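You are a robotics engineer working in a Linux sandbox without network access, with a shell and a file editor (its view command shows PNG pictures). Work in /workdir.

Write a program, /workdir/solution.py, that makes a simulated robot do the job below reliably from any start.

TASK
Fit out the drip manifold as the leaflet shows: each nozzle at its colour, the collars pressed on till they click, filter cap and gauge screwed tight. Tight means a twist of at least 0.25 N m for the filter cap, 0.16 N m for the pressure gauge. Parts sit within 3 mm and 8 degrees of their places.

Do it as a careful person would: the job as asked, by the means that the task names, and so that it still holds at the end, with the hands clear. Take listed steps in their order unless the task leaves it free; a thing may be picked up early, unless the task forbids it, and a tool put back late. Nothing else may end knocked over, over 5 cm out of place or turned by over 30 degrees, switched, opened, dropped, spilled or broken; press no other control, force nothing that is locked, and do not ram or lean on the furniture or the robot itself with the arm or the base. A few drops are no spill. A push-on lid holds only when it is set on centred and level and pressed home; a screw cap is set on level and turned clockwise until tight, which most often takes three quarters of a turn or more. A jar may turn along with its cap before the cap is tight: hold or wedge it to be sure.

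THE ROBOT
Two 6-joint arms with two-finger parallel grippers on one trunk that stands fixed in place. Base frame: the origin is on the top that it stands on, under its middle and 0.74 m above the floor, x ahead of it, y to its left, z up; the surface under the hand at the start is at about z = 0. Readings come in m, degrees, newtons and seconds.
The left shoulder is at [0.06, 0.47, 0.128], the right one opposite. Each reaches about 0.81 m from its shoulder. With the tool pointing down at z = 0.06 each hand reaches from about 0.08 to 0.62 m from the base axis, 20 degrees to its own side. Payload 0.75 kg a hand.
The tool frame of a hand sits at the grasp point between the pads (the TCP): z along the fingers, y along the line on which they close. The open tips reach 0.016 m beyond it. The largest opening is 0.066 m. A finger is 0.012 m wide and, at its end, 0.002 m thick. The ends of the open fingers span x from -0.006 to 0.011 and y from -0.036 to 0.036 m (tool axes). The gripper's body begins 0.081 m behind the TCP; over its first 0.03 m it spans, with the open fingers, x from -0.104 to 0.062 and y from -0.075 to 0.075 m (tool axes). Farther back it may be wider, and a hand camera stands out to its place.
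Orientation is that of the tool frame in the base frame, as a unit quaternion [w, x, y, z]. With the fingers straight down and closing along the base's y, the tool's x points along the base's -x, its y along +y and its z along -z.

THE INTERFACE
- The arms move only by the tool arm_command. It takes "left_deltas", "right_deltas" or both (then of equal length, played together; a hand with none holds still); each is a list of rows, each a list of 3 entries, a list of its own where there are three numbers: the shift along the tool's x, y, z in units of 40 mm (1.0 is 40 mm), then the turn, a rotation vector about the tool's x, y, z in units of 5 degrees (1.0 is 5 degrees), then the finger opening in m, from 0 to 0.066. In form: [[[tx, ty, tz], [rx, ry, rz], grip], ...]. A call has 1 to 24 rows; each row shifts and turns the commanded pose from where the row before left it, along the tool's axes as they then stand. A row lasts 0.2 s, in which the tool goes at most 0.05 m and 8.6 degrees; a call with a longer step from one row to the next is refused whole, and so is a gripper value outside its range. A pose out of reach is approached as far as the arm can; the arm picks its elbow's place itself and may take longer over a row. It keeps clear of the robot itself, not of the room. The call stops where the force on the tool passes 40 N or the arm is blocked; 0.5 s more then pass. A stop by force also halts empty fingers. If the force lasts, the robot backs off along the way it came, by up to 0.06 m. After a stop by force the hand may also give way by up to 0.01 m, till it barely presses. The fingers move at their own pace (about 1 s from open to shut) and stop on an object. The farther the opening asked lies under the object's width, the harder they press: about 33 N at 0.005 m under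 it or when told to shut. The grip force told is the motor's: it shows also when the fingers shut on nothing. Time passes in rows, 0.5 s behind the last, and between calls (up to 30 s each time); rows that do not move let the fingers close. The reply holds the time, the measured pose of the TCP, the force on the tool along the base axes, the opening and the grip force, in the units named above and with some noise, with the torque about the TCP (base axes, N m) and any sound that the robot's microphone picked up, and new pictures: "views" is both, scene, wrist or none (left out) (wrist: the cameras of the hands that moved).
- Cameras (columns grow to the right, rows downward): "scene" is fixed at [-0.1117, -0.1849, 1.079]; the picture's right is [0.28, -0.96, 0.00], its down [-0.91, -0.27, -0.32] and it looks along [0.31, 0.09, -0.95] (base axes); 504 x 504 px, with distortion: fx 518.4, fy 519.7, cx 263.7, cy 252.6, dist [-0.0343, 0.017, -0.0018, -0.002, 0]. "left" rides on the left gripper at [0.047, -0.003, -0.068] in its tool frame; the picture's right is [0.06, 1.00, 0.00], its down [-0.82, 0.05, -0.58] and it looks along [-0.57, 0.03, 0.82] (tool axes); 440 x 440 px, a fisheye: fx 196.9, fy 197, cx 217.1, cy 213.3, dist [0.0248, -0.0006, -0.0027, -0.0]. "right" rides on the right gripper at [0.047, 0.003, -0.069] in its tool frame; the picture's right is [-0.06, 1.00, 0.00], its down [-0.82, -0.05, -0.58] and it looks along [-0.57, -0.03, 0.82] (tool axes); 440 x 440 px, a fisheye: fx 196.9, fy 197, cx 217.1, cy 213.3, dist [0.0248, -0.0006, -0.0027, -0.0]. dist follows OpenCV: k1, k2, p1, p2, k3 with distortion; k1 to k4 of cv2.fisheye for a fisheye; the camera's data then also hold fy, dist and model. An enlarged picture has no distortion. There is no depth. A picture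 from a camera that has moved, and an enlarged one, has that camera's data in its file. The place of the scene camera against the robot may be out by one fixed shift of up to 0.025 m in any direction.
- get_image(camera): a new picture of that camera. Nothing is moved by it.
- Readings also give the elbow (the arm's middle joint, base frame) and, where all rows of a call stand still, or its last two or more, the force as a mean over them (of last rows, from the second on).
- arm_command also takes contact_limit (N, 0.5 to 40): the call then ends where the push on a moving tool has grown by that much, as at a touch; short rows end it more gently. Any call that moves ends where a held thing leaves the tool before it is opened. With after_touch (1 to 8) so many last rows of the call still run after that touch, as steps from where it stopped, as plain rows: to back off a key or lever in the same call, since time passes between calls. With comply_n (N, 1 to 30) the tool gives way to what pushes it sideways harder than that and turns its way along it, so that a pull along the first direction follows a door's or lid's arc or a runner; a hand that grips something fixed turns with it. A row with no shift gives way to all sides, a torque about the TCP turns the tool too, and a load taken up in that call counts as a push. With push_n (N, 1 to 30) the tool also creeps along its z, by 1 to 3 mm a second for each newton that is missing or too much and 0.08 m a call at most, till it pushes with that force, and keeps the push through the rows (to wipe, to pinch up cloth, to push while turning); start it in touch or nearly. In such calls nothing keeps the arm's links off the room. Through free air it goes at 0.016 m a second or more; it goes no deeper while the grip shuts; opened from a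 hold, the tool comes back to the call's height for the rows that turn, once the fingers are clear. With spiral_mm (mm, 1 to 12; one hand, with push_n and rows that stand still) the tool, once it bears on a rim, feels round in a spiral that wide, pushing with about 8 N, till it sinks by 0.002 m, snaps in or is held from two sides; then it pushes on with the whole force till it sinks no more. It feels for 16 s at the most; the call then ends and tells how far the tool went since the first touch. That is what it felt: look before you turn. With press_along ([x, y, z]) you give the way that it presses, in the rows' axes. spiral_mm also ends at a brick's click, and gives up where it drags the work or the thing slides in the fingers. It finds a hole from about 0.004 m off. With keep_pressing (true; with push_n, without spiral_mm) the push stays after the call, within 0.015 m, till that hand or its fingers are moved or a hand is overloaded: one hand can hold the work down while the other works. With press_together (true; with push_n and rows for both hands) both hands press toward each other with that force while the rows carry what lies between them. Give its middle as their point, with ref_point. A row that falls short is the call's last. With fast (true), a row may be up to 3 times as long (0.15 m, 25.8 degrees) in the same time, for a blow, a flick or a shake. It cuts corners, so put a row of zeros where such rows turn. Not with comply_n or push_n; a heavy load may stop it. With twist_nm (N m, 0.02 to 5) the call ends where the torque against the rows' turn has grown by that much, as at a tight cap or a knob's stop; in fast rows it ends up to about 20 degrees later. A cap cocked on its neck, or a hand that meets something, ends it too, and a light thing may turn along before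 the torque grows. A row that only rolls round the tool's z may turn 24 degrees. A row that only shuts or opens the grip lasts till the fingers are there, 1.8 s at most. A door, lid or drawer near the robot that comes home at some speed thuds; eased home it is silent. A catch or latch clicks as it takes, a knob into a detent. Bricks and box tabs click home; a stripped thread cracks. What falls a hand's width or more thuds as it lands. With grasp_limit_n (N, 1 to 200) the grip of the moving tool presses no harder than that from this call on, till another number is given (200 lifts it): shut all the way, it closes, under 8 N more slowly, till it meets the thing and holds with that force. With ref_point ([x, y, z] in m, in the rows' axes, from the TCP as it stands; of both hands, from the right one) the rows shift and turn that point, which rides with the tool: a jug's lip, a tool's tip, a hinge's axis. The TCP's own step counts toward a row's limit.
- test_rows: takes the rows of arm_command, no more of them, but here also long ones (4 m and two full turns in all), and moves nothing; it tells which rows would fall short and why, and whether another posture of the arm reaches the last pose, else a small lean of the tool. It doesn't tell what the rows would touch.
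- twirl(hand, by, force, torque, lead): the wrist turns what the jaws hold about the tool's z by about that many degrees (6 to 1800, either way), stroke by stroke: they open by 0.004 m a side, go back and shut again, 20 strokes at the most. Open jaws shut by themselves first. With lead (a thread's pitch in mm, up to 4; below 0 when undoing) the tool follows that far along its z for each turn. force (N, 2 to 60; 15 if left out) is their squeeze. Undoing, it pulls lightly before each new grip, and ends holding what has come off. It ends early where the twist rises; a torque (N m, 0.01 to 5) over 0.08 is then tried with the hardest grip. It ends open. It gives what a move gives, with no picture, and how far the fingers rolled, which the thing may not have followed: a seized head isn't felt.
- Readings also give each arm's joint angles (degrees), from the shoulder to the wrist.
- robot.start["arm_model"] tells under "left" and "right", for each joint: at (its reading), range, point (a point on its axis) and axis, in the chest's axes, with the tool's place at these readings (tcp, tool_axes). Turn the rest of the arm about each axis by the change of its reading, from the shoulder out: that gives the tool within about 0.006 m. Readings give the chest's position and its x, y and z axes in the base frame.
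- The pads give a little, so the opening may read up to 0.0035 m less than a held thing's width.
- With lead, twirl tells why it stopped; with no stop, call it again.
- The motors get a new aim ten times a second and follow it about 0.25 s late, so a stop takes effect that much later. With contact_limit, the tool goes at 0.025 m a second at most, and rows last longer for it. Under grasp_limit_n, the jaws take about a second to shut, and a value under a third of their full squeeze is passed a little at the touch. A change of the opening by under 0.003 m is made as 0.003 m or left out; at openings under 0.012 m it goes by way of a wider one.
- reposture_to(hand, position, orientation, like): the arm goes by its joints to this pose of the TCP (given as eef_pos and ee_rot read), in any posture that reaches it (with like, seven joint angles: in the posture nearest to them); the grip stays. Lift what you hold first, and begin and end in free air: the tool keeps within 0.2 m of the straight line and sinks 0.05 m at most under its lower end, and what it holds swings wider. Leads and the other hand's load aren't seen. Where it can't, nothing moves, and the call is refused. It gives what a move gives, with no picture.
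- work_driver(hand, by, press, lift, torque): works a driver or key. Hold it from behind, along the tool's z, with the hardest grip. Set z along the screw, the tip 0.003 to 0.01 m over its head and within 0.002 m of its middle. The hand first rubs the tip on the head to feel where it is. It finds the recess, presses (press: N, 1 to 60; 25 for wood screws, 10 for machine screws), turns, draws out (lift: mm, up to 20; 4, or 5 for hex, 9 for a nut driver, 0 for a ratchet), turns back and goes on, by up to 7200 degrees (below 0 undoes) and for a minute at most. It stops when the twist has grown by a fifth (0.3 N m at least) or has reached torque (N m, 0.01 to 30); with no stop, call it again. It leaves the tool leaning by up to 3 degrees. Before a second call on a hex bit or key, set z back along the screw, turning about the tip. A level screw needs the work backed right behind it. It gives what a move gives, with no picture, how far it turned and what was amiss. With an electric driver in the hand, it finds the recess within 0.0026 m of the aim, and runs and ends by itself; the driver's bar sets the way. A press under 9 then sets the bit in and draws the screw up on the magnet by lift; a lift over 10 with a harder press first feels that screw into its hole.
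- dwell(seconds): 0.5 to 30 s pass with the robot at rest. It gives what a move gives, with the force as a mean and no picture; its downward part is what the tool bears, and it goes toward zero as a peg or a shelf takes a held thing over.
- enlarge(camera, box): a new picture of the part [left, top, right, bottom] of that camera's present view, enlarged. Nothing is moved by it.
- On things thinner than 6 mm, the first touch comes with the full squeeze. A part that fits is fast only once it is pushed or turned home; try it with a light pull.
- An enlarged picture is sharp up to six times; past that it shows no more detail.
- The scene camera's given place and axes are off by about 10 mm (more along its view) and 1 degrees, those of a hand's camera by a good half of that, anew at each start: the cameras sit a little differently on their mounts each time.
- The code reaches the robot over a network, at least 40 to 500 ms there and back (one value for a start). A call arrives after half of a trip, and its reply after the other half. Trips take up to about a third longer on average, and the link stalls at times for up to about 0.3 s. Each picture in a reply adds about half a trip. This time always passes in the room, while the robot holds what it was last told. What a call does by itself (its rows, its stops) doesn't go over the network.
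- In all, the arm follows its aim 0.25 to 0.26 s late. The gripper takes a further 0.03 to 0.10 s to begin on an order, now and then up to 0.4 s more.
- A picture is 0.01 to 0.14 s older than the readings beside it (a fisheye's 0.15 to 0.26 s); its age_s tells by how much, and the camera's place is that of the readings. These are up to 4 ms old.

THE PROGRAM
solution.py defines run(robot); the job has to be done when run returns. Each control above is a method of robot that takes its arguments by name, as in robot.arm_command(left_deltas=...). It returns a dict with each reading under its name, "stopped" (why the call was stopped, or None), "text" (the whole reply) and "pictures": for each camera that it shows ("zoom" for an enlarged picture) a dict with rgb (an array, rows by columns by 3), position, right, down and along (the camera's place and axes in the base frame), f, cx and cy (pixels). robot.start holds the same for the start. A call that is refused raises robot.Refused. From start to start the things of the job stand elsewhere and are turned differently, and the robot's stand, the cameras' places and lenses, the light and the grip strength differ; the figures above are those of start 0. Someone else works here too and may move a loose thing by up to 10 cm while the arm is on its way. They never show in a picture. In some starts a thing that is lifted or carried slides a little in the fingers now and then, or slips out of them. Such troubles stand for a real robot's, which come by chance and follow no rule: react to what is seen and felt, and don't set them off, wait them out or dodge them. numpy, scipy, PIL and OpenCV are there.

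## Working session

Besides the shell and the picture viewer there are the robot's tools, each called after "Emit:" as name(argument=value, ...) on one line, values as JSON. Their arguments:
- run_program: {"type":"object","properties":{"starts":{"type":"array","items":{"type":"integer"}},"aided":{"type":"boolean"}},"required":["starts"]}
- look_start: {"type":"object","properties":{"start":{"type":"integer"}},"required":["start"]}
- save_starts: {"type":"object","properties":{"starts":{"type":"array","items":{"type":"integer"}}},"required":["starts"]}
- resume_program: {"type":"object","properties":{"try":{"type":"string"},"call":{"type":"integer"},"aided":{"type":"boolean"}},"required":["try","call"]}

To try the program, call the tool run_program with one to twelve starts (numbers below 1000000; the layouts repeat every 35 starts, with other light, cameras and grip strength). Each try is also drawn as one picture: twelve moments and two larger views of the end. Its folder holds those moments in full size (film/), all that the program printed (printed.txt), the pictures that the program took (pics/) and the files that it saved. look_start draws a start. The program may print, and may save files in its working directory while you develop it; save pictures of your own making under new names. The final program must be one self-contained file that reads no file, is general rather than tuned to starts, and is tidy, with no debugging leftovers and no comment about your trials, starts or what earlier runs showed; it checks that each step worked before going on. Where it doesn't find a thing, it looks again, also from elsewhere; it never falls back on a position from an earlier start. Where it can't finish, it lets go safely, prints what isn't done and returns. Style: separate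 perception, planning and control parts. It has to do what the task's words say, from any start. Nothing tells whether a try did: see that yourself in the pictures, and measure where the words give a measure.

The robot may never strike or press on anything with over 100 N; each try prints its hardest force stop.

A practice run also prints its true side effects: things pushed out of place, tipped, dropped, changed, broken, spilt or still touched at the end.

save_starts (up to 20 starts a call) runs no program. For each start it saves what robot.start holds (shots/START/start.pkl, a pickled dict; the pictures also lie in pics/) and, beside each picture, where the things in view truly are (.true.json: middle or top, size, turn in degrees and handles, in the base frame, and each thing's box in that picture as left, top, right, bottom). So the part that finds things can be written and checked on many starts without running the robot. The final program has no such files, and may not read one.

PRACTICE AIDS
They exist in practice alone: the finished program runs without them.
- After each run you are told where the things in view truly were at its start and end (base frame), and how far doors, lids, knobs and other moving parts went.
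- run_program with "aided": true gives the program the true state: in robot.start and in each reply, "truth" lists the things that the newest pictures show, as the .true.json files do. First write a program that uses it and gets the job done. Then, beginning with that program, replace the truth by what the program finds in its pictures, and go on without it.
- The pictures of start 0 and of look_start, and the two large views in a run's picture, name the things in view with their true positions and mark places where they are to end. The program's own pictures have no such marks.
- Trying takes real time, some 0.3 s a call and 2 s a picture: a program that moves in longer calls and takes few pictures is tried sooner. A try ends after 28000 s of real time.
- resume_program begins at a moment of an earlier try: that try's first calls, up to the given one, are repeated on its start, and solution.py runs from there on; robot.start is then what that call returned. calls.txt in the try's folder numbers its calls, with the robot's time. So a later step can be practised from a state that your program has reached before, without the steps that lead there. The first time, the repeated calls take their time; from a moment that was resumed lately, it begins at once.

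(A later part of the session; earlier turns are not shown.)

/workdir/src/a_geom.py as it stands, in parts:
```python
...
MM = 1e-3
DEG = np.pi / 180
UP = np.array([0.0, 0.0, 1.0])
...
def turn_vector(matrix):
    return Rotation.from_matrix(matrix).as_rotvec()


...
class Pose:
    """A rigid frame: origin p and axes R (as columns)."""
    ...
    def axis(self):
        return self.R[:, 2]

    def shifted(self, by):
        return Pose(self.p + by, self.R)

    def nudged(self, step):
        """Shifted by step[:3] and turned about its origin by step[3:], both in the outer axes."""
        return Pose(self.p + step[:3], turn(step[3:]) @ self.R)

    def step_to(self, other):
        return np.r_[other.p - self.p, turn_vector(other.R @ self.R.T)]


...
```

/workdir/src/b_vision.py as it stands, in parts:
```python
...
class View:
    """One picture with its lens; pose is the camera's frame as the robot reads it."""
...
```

```bash
cd /workdir; cat > src/c_kin.py <<'EOF'

# ----------------------------------------------------------------------------
# The robot's build
# ----------------------------------------------------------------------------

OPEN = 0.066
TIP = 0.0164                    # the fingertips, beyond the TCP
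UPPER_ARM = np.array([0.0596, 0.0, 0.3])
FOREARM, HAND = 0.3, 0.2
FLANGE = np.array([[0.0, 0, 1], [0, 1, 0], [-1, 0, 0]])
JOINT_LOW = np.array([-170, -100, 6, -150, 14, -170]) * DEG
JOINT_HIGH = np.array([170, 66, 170, 150, 120, 170]) * DEG


def about(axis, angle):
    c, s = np.cos(angle), np.sin(angle)
    return np.array({"x": [[1, 0, 0], [0, c, -s], [0, s, c]],
                     "y": [[c, 0, s], [0, 1, 0], [-s, 0, c]],
                     "z": [[c, -s, 0], [s, c, 0], [0, 0, 1]]}[axis], float)


def tool_axes(yaw, lean=0.0, roll=0.0):
    """Fingers down and closing along y, then turned by yaw; with a lean they point away from the camera's side."""
    return about("z", yaw) @ np.diag([-1.0, 1, -1]) @ about("y", -lean) @ about("x", roll)


class Linkage:
    """The kinematics of one arm, in its six moving joints."""

    def __init__(self, side, start):
        self.sign = 1 if side == "right" else -1
        self.shoulder = np.array(start["chest position"]).round(3) + start["arm_model"][side]["point"][1]

    def frames(self, q):
        """The tool's pose, and a point on each joint's axis with that axis."""
        waist = about("z", self.sign * q[0])
        upper = waist @ about("y", q[1])
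        elbow = self.shoulder + upper @ UPPER_ARM
        fore = upper @ about("y", q[2] - np.pi / 2)
        wrist = elbow + FOREARM * fore[:, 0]
        rolled = fore @ about("x", self.sign * q[3])
        hand = rolled @ about("y", q[4]) @ about("x", self.sign * q[5])
        points = np.array([self.shoulder, self.shoulder, elbow, wrist, wrist, wrist])
        axes = np.array([self.sign * UP, waist[:, 1], waist[:, 1], self.sign * fore[:, 0], rolled[:, 1],
                         self.sign * hand[:, 0]])
        return Pose(wrist + HAND * hand[:, 0], hand @ FLANGE), points, axes

    def forward(self, q):
        return self.frames(q)[0]

    def jacobian(self, q):
        tool, points, axes = self.frames(q)
        return np.vstack([np.cross(axes, tool.p - points).T, axes.T])

    def inverse(self, tool):
        """The elbow-up joint angles of a tool pose, or None where it is out of reach."""
        x, y, z = tool.p - HAND * tool.axis - self.shoulder
        reach, upper = np.linalg.norm([x, y, z]), np.linalg.norm(UPPER_ARM)
        inner = (upper ** 2 + FOREARM ** 2 - reach ** 2) / (2 * upper * FOREARM)
        if abs(inner) > 0.995:
            return None
        kink = np.arctan2(UPPER_ARM[0], UPPER_ARM[2])
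        lift = np.arctan2(np.hypot(x, y), z) - np.arccos((upper ** 2 + reach ** 2 - FOREARM ** 2) / (2 * upper * reach))
        waist, shoulder, elbow = np.arctan2(y, x), lift - kink, np.pi - np.arccos(inner) + kink
        rest = (about("z", waist) @ about("y", shoulder + elbow - np.pi / 2)).T @ tool.R @ FLANGE.T
        return np.array([self.sign * waist, shoulder, elbow, self.sign * np.arctan2(rest[1, 0], -rest[2, 0]),
                         np.arccos(np.clip(rest[0, 0], -1, 1)), self.sign * np.arctan2(rest[0, 1], rest[0, 2])])

    def weight(self, q):
        """The torque, in N m, that the arm's own weight puts on each joint."""
        tool, points, axes = self.frames(q)
        masses = [(1, 0.8, 0.35 * points[1] + 0.65 * points[2]), (2, 0.35, 0.6 * points[2] + 0.4 * points[3]),
                  (3, 0.45, 0.15 * points[2] + 0.85 * points[3]), (5, 0.9, tool([-0.005, 0, -0.115]))]
        torque = np.zeros(6)
        for last, mass, centre in masses:
            arm = centre - points[:last + 1]
            torque[:last + 1] += 9.81 * mass * (arm[:, 0] * axes[:last + 1, 1] - arm[:, 1] * axes[:last + 1, 0])
        return torque

EOF
cat > src/g_servo.py <<'EOF'

# ----------------------------------------------------------------------------
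# Control: driving the arms
# ----------------------------------------------------------------------------

class Link:
    """The connection to the robot; it keeps the newest readings."""

    def __init__(self, robot):
        self.robot = robot
        self.readings = robot.start

    def call(self, name, **arguments):
        reply = getattr(self.robot, name)(**arguments)
        if "left_eef_pos" in reply:
            self.readings = reply
        return reply


class Arm:
    """One arm, driven in true joint angles, with the sag and the friction of its joints made up for."""

    SAG = np.array([0, -0.13, -0.09, -0.35, -0.3, 0]) * DEG              # per N m of weight
    FRICTION = np.array([0.17, 0.25, 0.25, 0.2, 0.27, 0.25]) * DEG
    FRICTION_PER_LOAD = np.array([0, 0.055, 0.05, 0.1, 0.1, 0]) * DEG

    def __init__(self, link, side):
        self.link, self.side = link, side
        self.linkage = Linkage(side, link.robot.start)
        self.offsets = np.zeros(6)                  # true joint angles less the read ones
        self.told_mount = self.read_tool().inv @ View(link.robot.start["pictures"][side]).pose
        self.mount = self.told_mount                # the camera in the tool's frame
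        self.opening = OPEN
        self.extra_friction = np.zeros(6)
        self.doubt = np.tile(np.diag([0.3 * DEG, 0.12 * DEG]) ** 2, (6, 1, 1))
        self.aim = None
        self.guess_aim(sagged=True)

    def reading(self, name):
        return np.array(self.link.readings[f"{self.side}_{name}"], float)

    def read_tool(self):
        w, x, y, z = self.reading("ee_rot")
        return Pose(self.reading("eef_pos"), Rotation.from_quat([x, y, z, w]).as_matrix())

    def read_joints(self):
        """The read joint angles, made finer with the read pose of the tool."""
        q = np.delete(self.reading("joint angles"), 2) * DEG
        weights = np.repeat([1 / (0.06 * MM), 1 / (0.04 * DEG)], 3)
        slope = np.vstack([self.linkage.jacobian(q) * weights[:, None], np.eye(6) / (0.04 * DEG)])
        miss = np.r_[self.linkage.forward(q).step_to(self.read_tool()) * weights, np.zeros(6)]
        return q + np.linalg.lstsq(slope, miss, rcond=None)[0]

    @property
    def joints(self):
        return self.read_joints() + self.offsets

    @property
    def tool(self):
        return self.linkage.forward(self.joints)

    @property
    def gap(self):
        return float(self.reading("finger_gap"))

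    def guess_aim(self, sagged):
        """Takes up the commanded pose afresh after the robot has changed it by itself."""
        q = self.read_joints()
        self.aim = q + self.SAG * self.linkage.weight(q) * (1.0 if sagged else 0.6)
        self.doubt[:, 0, 0] += (0.4 * DEG) ** 2

    def _aim_for(self, q, way):
        weight = self.linkage.weight(q)
        friction = self.FRICTION + self.FRICTION_PER_LOAD * np.abs(weight) + self.extra_friction
        return q - self.offsets + self.SAG * weight + way * np.maximum(friction, 0.03 * DEG)

    def _send(self, aims, **options):
        """Plays commanded joint angles, one set a row, and returns the last reply."""
        poses, fine = [self.linkage.forward(self.aim)], []
        for aim in aims:
            before = fine[-1] if fine else self.aim
            step = poses[-1].step_to(self.linkage.forward(aim))
            parts = int(np.ceil(max(np.linalg.norm(step[:3]) / 0.046, np.linalg.norm(step[3:]) / (8 * DEG), 1)))
            for part in range(1, parts + 1):
                fine.append(before + (aim - before) * part / parts)
                poses.append(self.linkage.forward(fine[-1]))
        steps = [a.inv @ b for a, b in zip(poses, poses[1:])]
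        rows = [[(s.p / 0.04).tolist(), (turn_vector(s.R) / (5 * DEG)).tolist(), self.opening] for s in steps]
        for first in range(0, len(rows), 24):
            reply = self.link.call("arm_command", **{f"{self.side}_deltas": rows[first:first + 24]}, **options)
            self.aim = fine[min(first + 24, len(fine)) - 1]
            if reply["stopped"]:
                self.guess_aim(sagged=False)
                break
        return reply

    def drive(self, path, learn=True, **options):
        """Follows true joint angles, one set a row, and comes to rest. Returns why it was stopped, if it was."""
        start = self.joints
        way, turned_at, aims = np.zeros(6), start.copy(), []
        for before, q in zip([start] + list(path), path):
            if not aims:
                way = np.sign(path[min(3, len(path) - 1)] - start) * (np.abs(np.array(path) - start).max(0) > 0.025 * DEG)
            reverses = (q - before) * way < -0.01 * DEG
            way, turned_at = np.where(reverses, -way, way), np.where(reverses, before, turned_at)
            aims.append(self._aim_for(q, way))
        aims += [aims[-1]] * 3 + [self._aim_for(path[-1], 0.3 * way)]
        stopped = self._send(aims, **options)["stopped"]
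        if learn and not stopped:
            self._learn(path[-1], way, np.abs(path[-1] - start))
        return stopped

    def _learn(self, target, way, travel):
        """Splits each joint's miss into an error of its command and an error of its friction."""
        miss = self.joints - target
        for j in np.flatnonzero(way):
            doubt = self.doubt[j] + np.diag([(0.04 * DEG) ** 2 + min(0.02 * travel[j], 0.3 * DEG) ** 2, (0.015 * DEG) ** 2])
            effect = np.array([1, -way[j]])
            gain = doubt @ effect / (effect @ doubt @ effect + (0.05 * DEG + min(0.01 * travel[j], 0.1 * DEG)) ** 2)
            self.aim[j] += gain[0] * miss[j]
            self.extra_friction[j] = np.clip(self.extra_friction[j] + gain[1] * miss[j], -0.3 * DEG, 0.6 * DEG)
            self.doubt[j] = doubt - np.outer(gain, effect @ doubt)

    def line_to(self, target, pace=0.03):
        """Joint angles along the straight way to a tool pose, eased at both ends; pace is metres a row."""
        here = self.tool
        step = here.step_to(target)
        rows = int(np.ceil(1.5 * max(np.linalg.norm(step[:3]), 0.25 * np.linalg.norm(step[3:])) / pace)) + 1
        shares = 0.5 - 0.5 * np.cos(np.pi * np.arange(1, rows + 1) / rows)
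        path = [self.linkage.inverse(here.nudged(share * step)) for share in shares]
        if any(q is None for q in path):
            raise Setback("a straight move is out of reach")
        return list(np.unwrap([self.joints] + path, axis=0)[1:])

    def miss(self, target, point=(0, 0, TIP)):
        """How far a point that rides with the tool is from where the target pose would have it."""
        return target(point) - self.tool(point)

    def settle(self, target, tolerance=0.4 * MM, point=(0, 0, TIP), pace=0.012, tries=7):
        """Goes straight to a tool pose and corrects until the point is within tolerance, most of all sideways."""
        for _ in range(tries):
            if np.linalg.norm(self.miss(target, point) * [1, 1, 0.6]) < tolerance and \
                    np.linalg.norm(self.tool.step_to(target)[3:]) < 0.6 * DEG:
                return True
            if self.drive(self.line_to(target, pace)):
                raise Setback("the arm met something")
        return np.linalg.norm(self.miss(target, point)) < 2.5 * tolerance

    def set_fingers(self, opening, force=None, wait=2):
        self.opening = float(np.clip(opening, 0, OPEN))
        options = {} if force is None else {"grasp_limit_n": force}
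        return self._send([self.aim] * wait, **options)


class Setback(Exception):
    """A step did not go as planned; the job goes on with a fresh look."""

EOF
cat > src/dev.py <<'EOF'

# ---------------- development only ----------------
import pickle, time, traceback
np.set_printoptions(precision=2,suppress=True,linewidth=200)
class Log:
    def __init__(s,robot): s.r=robot; s.log=[]; s.start=robot.start; s.Refused=robot.Refused; s.add('start',{},robot.start)
    def add(s,n,k,r):
        d={a:b for a,b in r.items() if a!='pictures'}
        d['pictures']={c:{a:b for a,b in p.items() if a!='rgb'} for c,p in (r.get('pictures') or {}).items()}
        s.log.append((n,k,d))
    def __getattr__(s,n):
        def f(**k):
            r=getattr(s.r,n)(**k); s.add(n,k,r); return r
        return f
    def save(s): pickle.dump(s.log,open('log.pkl','wb'))
EOF
cat src/a_geom.py src/b_vision.py src/c_kin.py src/g_servo.py src/dev.py > solution.py; cat >> solution.py <<'EOF'
def run(robot):
    rb=Log(robot); link=Link(rb); rng=np.random.default_rng(0)
    try:
        L,R=Arm(link,'left'),Arm(link,'right')
        for a in (L,R): print(a.linkage.inverse(a.tool)*57.3-a.joints*57.3)
        L.drive(L.line_to(Pose([0.30,0.12,0.25],tool_axes(-60*DEG,40*DEG))))
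        print('miss',L.miss(Pose([0.30,0.12,0.25],tool_axes(-60*DEG,40*DEG)))*1e3)
        for yaw in (0,90,45):
            R.drive(R.line_to(Pose([0.33,-0.15,0.16],tool_axes(yaw*DEG))))
            L.drive(L.line_to(Pose([0.33,0.13,0.24],tool_axes(-90*DEG,55*DEG))))
            link.call('enlarge',camera='left',box=[117,80,317,280]) if yaw!=45 else link.call('enlarge',camera='left',box=[117,80,317,280])
        L.drive(L.line_to(Pose([0.33,0.35,0.25],tool_axes(0))))
        for k in range(8):
            T=Pose([rng.uniform(.25,.38),rng.uniform(-.3,0.02),rng.uniform(.15,.17)],tool_axes(rng.uniform(0,1.3)))
            R.drive(R.line_to(T)); out=[np.linalg.norm(R.miss(T))*1e3]
            for i in range(4): R.drive(R.line_to(T,.012)); out.append(np.linalg.norm(R.miss(T))*1e3)
            o2=[]
            for i in range(4):
                T=T.shifted([0,0,-0.005]); R.drive(R.line_to(T,.004)); o2.append(np.linalg.norm(R.miss(T)[:2])*1e3)
            print(np.array(out),np.array(o2),R.extra_friction*57.3,R.reading('wrist_force'))
    finally: rb.save()
EOF
```

```text
(no output)
```

Emit:
run_program(starts=[2,5], aided=true)

```text
start 2: the program ran to its end; ended at 185 s after 85 calls; force stops 0; side effects: none; picture: runs/007_start2/film.png
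truly, at the start (base frame, m): green nozzle middle [0.171, -0.278, 0.026], turned -87.0 degrees; red nozzle middle [0.207, -0.213, 0.026], turned -108.0 degrees; red nozzle middle [0.338, -0.266, 0.026], turned 66.0 degrees; yellow nozzle middle [0.246, -0.393, 0.026], turned 50.0 degrees; green nozzle middle [0.352, -0.374, 0.029], turned -85.0 degrees; yellow nozzle middle [0.356, -0.416, 0.029], turned -85.0 degrees; filter screen middle [0.176, 0.025, 0.031], turned -156.0 degrees; sealing ring middle [0.443, 0.33, 0.019], turned -88.0 degrees; lock collar middle [0.414, -0.085, 0.008], turned -179.0 degrees; lock collar middle [0.435, -0.156, 0.008], turned 170.0 degrees; lock collar middle [0.402, -0.213, 0.008], turned -32.0 degrees; lock collar middle [0.46, -0.228, 0.008], turned 119.0 degrees; lock collar middle [0.501, -0.34, 0.008], turned 97.0 degrees; lock collar middle [0.368, -0.474, 0.008], turned 87.0 degrees; filter cap middle [0.223, 0.344, 0.024], turned 173.0 degrees; pressure gauge middle [0.446, 0.178, 0.017], turned -171.0 degrees
truly, at the end (base frame, m): green nozzle middle [0.171, -0.278, 0.026], turned -87.0 degrees; red nozzle middle [0.207, -0.213, 0.026], turned -108.0 degrees; red nozzle middle [0.338, -0.266, 0.026], turned 66.0 degrees; yellow nozzle middle [0.246, -0.393, 0.026], turned 50.0 degrees; green nozzle middle [0.352, -0.374, 0.029], turned -85.0 degrees; yellow nozzle middle [0.356, -0.416, 0.029], turned -85.0 degrees; filter screen middle [0.176, 0.025, 0.031], turned -156.0 degrees; sealing ring middle [0.443, 0.33, 0.019], turned -88.0 degrees; lock collar middle [0.414, -0.085, 0.008], turned -179.0 degrees; lock collar middle [0.435, -0.156, 0.008], turned 170.0 degrees; lock collar middle [0.402, -0.213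, 0.008], turned -32.0 degrees; lock collar middle [0.46, -0.228, 0.008], turned 119.0 degrees; lock collar middle [0.501, -0.34, 0.008], turned 97.0 degrees; lock collar middle [0.368, -0.474, 0.008], turned 87.0 degrees; filter cap middle [0.223, 0.344, 0.024], turned 173.0 degrees; pressure gauge middle [0.446, 0.178, 0.017], turned -171.0 degrees
[ 0. -0.  0.  0. -0.  0.]
[ 0. -0. -0.  0.  0. -0.]
miss [0.57 1.08 1.32]
[1.34 0.9  0.9  0.81 0.77] [0.67 0.67 0.56 0.56] [-0.07 -0.03 -0.23 -0.12 -0.2  -0.05] [ 1.1  0.7 -0.5]
[1.32 3.08 3.08 1.96 0.37] [0.32 0.35 0.61 0.15] [-0.07 -0.1  -0.28 -0.11 -0.28 -0.06] [3.  5.3 1.5]
[1.48 0.83 1.3  1.09 1.55] [0.34 0.77 0.56 0.12] [-0.08 -0.06 -0.22 -0.08 -0.23 -0.08] [ 0.   0.4 -2.1]
[2.82 1.02 1.19 0.62 0.47] [0.59 0.61 0.39 0.3 ] [-0.08  0.02 -0.21 -0.13 -0.21 -0.08] [ 0.5  0.7 -0.1]
[1.92 2.2  1.45 0.97 1.39] [0.12 0.68 1.11 1.05] [-0.08  0.07 -0.23 -0.14 -0.11 -0.08] [0.4 1.1 1.2]
[1.28 1.01 1.32 0.56 0.44] [0.3  0.25 0.41 0.49] [-0.05  0.06 -0.13 -0.08 -0.11 -0.16] [-0.1  0.  -1.1]
[1.08 0.99 1.05 0.71 1.05] [0.64 1.19 0.68 1.  ] [-0.06 -0.   -0.08 -0.17 -0.16 -0.26] [-0.2  0.  -0.1]
[2.27 1.17 1.13 1.58 1.12] [0.96 0.21 0.68 0.85] [-0.06  0.03 -0.2  -0.15 -0.18 -0.26] [-0.5 -0.1  0.3]

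start 5: the program ran to its end; ended at 208 s after 85 calls; force stops 0; side effects: none; picture: runs/007_start5/film.png
truly, at the start (base frame, m): green nozzle middle [0.084, -0.336, 0.026], turned 5.0 degrees; red nozzle middle [0.161, -0.22, 0.026], turned 39.0 degrees; red nozzle middle [0.345, -0.313, 0.029], turned -90.0 degrees; yellow nozzle middle [0.205, -0.419, 0.026], turned 17.0 degrees; green nozzle middle [0.345, -0.355, 0.029], turned -90.0 degrees; yellow nozzle middle [0.393, -0.51, 0.026], turned 144.0 degrees; filter screen middle [0.216, -0.008, 0.031], turned -16.0 degrees; sealing ring middle [0.286, 0.362, 0.019], turned -52.0 degrees; lock collar middle [0.411, -0.081, 0.008], turned -148.0 degrees; lock collar middle [0.397, -0.161, 0.008], turned 106.0 degrees; lock collar middle [0.403, -0.222, 0.008], turned 76.0 degrees; lock collar middle [0.492, -0.272, 0.008], turned -55.0 degrees; lock collar middle [0.47, -0.214, 0.008], turned -98.0 degrees; lock collar middle [0.439, -0.417, 0.008], turned -87.0 degrees; filter cap middle [0.122, 0.309, 0.024], turned -120.0 degrees; pressure gauge middle [0.422, 0.15, 0.017], turned 168.0 degrees
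truly, at the end (base frame, m): green nozzle middle [0.084, -0.336, 0.026], turned 5.0 degrees; red nozzle middle [0.161, -0.22, 0.026], turned 39.0 degrees; red nozzle middle [0.345, -0.313, 0.029], turned -90.0 degrees; yellow nozzle middle [0.205, -0.419, 0.026], turned 17.0 degrees; green nozzle middle [0.345, -0.355, 0.029], turned -90.0 degrees; yellow nozzle middle [0.393, -0.51, 0.026], turned 144.0 degrees; filter screen middle [0.216, -0.008, 0.031], turned -16.0 degrees; sealing ring middle [0.286, 0.362, 0.019], turned -52.0 degrees; lock collar middle [0.411, -0.081, 0.008], turned -148.0 degrees; lock collar middle [0.397, -0.161, 0.008], turned 106.0 degrees; lock collar middle [0.403, -0.222, 0.008], turned 76.0 degrees; lock collar middle [0.492, -0.272, 0.008], turned -55.0 degrees; lock collar middle [0.47, -0.214, 0.008], turned -98.0 degrees; lock collar middle [0.439, -0.417, 0.008], turned -87.0 degrees; filter cap middle [0.122, 0.309, 0.024], turned -120.0 degrees; pressure gauge middle [0.422, 0.15, 0.017], turned 168.0 degrees
[0. 0. 0. 0. 0. 0.]
[-0. -0. -0.  0.  0.  0.]
miss [-0.36 -0.27  1.2 ]
[2.89 1.38 1.17 1.43 1.02] [0.73 0.77 0.54 0.87] [-0.11 -0.04 -0.29 -0.18 -0.08 -0.1 ] [ 0.2 -0.9 -0.2]
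[3.69 3.18 1.31 0.54 1.66] [0.76 1.02 1.13 0.87] [-0.06 -0.16 -0.25 -0.17 -0.15 -0.14] [-0.5 -0.4  0.7]
[4.67 1.01 1.78 1.83 1.37] [1.64 0.31 0.37 0.32] [-0.   -0.08 -0.27 -0.17 -0.16 -0.12] [ 0.4  1.4 -0.1]
[1.19 0.92 0.79 0.84 0.77] [0.87 1.39 0.35 1.39] [-0.   -0.05 -0.14 -0.15 -0.13 -0.22] [1.5 1.  1.7]
[1.18 0.93 2.68 1.4  1.03] [0.93 0.33 0.77 0.7 ] [-0.01 -0.05 -0.3  -0.15 -0.27 -0.2 ] [1.8 2.4 1.3]
[1.91 0.49 0.38 0.76 1.06] [1.03 1.03 0.36 0.47] [ 0.02 -0.06 -0.19 -0.09 -0.17 -0.16] [ 0.2 -0.4  0.4]
[1.66 1.66 1.06 0.53 0.83] [1.1  0.91 1.03 1.19] [-0.05 -0.01 -0.16 -0.2  -0.2  -0.19] [ 0.9  0.9 -0.7]
[1.21 0.82 0.99 0.72 0.56] [0.57 0.67 0.66 0.76] [-0.04 -0.01 -0.14 -0.22 -0.16 -0.12] [0.6 0.2 0.9]
```

```bash
cd /workdir; ls; wc -l src/*.py tools/*.py; cat src/a_geom.py src/c_kin.py
```

```text
pics
runs
shots
solution.py
src
start0
tools
v
   74 src/a_geom.py
  276 src/b_vision.py
   79 src/c_kin.py
   32 src/cam.py
   15 src/dev.py
   34 src/explib.py
  157 src/g_servo.py
   77 tools/core.py
   19 tools/kin.py
   21 tools/lib.py
   19 tools/manif.py
   16 tools/mont.py
   10 tools/t1.py
   10 tools/t2.py
   20 tools/t3.py
   25 tools/t4.py
   26 tools/t5.py
   14 tools/t6.py
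   18 tools/t7.py
   18 tools/t8.py
  960 total
import numpy as np
import cv2
from scipy.spatial.transform import Rotation

MM = 1e-3
DEG = np.pi / 180
UP = np.array([0.0, 0.0, 1.0])


# ----------------------------------------------------------------------------
# Geometry
# ----------------------------------------------------------------------------

def unit(v):
    v = np.asarray(v, float)
    return v / (np.linalg.norm(v, axis=-1, keepdims=True) + 1e-12)


def turn(vector):
    """Rotation matrix of a rotation vector."""
    return cv2.Rodrigues(np.asarray(vector, float))[0]


def turn_vector(matrix):
    return Rotation.from_matrix(matrix).as_rotvec()


def turn_between(a, b):
    """The shortest rotation that takes direction a to direction b."""
    axis = np.cross(unit(a), unit(b))
    if np.linalg.norm(axis) < 1e-9:
        axis = np.cross(a, [0.3, 0.5, 0.8])
    return turn(unit(axis) * angle_between(a, b))


def angle_between(a, b):
    return float(np.arccos(np.clip(unit(a) @ unit(b), -1, 1)))


class Pose:
    """A rigid frame: origin p and axes R (as columns)."""

    def __init__(self, p=(0, 0, 0), R=np.eye(3)):
        self.p = np.array(p, float)
        self.R = np.array(R, float)

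    def __matmul__(self, other):
        return Pose(self.p + self.R @ other.p, self.R @ other.R)

    def __call__(self, points):
        return np.asarray(points, float) @ self.R.T + self.p

    @property
    def inv(self):
        return Pose(-self.R.T @ self.p, self.R.T)

    @property
    def axis(self):
        return self.R[:, 2]

    def shifted(self, by):
        return Pose(self.p + by, self.R)

    def nudged(self, step):
        """Shifted by step[:3] and turned about its origin by step[3:], both in the outer axes."""
        return Pose(self.p + step[:3], turn(step[3:]) @ self.R)

    def step_to(self, other):
        return np.r_[other.p - self.p, turn_vector(other.R @ self.R.T)]


def pose_along(p, axis):
    return Pose(p, turn_between(UP, axis))


# ----------------------------------------------------------------------------
# The robot's build
# ----------------------------------------------------------------------------

OPEN = 0.066
TIP = 0.0164                    # the fingertips, beyond the TCP
UPPER_ARM = np.array([0.0596, 0.0, 0.3])
FOREARM, HAND = 0.3, 0.2
FLANGE = np.array([[0.0, 0, 1], [0, 1, 0], [-1, 0, 0]])
JOINT_LOW = np.array([-170, -100, 6, -150, 14, -170]) * DEG
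JOINT_HIGH = np.array([170, 66, 170, 150, 120, 170]) * DEG


def about(axis, angle):
    c, s = np.cos(angle), np.sin(angle)
    return np.array({"x": [[1, 0, 0], [0, c, -s], [0, s, c]],
                     "y": [[c, 0, s], [0, 1, 0], [-s, 0, c]],
                     "z": [[c, -s, 0], [s, c, 0], [0, 0, 1]]}[axis], float)


def tool_axes(yaw, lean=0.0, roll=0.0):
    """Fingers down and closing along y, then turned by yaw; with a lean they point away from the camera's side."""
    return about("z", yaw) @ np.diag([-1.0, 1, -1]) @ about("y", -lean) @ about("x", roll)


class Linkage:
    """The kinematics of one arm, in its six moving joints."""

    def __init__(self, side, start):
        self.sign = 1 if side == "right" else -1
        self.shoulder = np.array(start["chest position"]).round(3) + start["arm_model"][side]["point"][1]

    def frames(self, q):
        """The tool's pose, and a point on each joint's axis with that axis."""
        waist = about("z", self.sign * q[0])
        upper = waist @ about("y", q[1])
        elbow = self.shoulder + upper @ UPPER_ARM
        fore = upper @ about("y", q[2] - np.pi / 2)
        wrist = elbow + FOREARM * fore[:, 0]
        rolled = fore @ about("x", self.sign * q[3])
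        hand = rolled @ about("y", q[4]) @ about("x", self.sign * q[5])
        points = np.array([self.shoulder, self.shoulder, elbow, wrist, wrist, wrist])
        axes = np.array([self.sign * UP, waist[:, 1], waist[:, 1], self.sign * fore[:, 0], rolled[:, 1],
                         self.sign * hand[:, 0]])
        return Pose(wrist + HAND * hand[:, 0], hand @ FLANGE), points, axes

    def forward(self, q):
        return self.frames(q)[0]

    def jacobian(self, q):
        tool, points, axes = self.frames(q)
        return np.vstack([np.cross(axes, tool.p - points).T, axes.T])

    def inverse(self, tool):
        """The elbow-up joint angles of a tool pose, or None where it is out of reach."""
        x, y, z = tool.p - HAND * tool.axis - self.shoulder
        reach, upper = np.linalg.norm([x, y, z]), np.linalg.norm(UPPER_ARM)
        inner = (upper ** 2 + FOREARM ** 2 - reach ** 2) / (2 * upper * FOREARM)
        if abs(inner) > 0.995:
            return None
        kink = np.arctan2(UPPER_ARM[0], UPPER_ARM[2])
        lift = np.arctan2(np.hypot(x, y), z) - np.arccos((upper ** 2 + reach ** 2 - FOREARM ** 2) / (2 * upper * reach))
        waist, shoulder, elbow = np.arctan2(y, x), lift - kink, np.pi - np.arccos(inner) + kink
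        rest = (about("z", waist) @ about("y", shoulder + elbow - np.pi / 2)).T @ tool.R @ FLANGE.T
        return np.array([self.sign * waist, shoulder, elbow, self.sign * np.arctan2(rest[1, 0], -rest[2, 0]),
                         np.arccos(np.clip(rest[0, 0], -1, 1)), self.sign * np.arctan2(rest[0, 1], rest[0, 2])])

    def weight(self, q):
        """The torque, in N m, that the arm's own weight puts on each joint."""
        tool, points, axes = self.frames(q)
        masses = [(1, 0.8, 0.35 * points[1] + 0.65 * points[2]), (2, 0.35, 0.6 * points[2] + 0.4 * points[3]),
                  (3, 0.45, 0.15 * points[2] + 0.85 * points[3]), (5, 0.9, tool([-0.005, 0, -0.115]))]
        torque = np.zeros(6)
        for last, mass, centre in masses:
            arm = centre - points[:last + 1]
            torque[:last + 1] += 9.81 * mass * (arm[:, 0] * axes[:last + 1, 1] - arm[:, 1] * axes[:last + 1, 0])
        return torque
```

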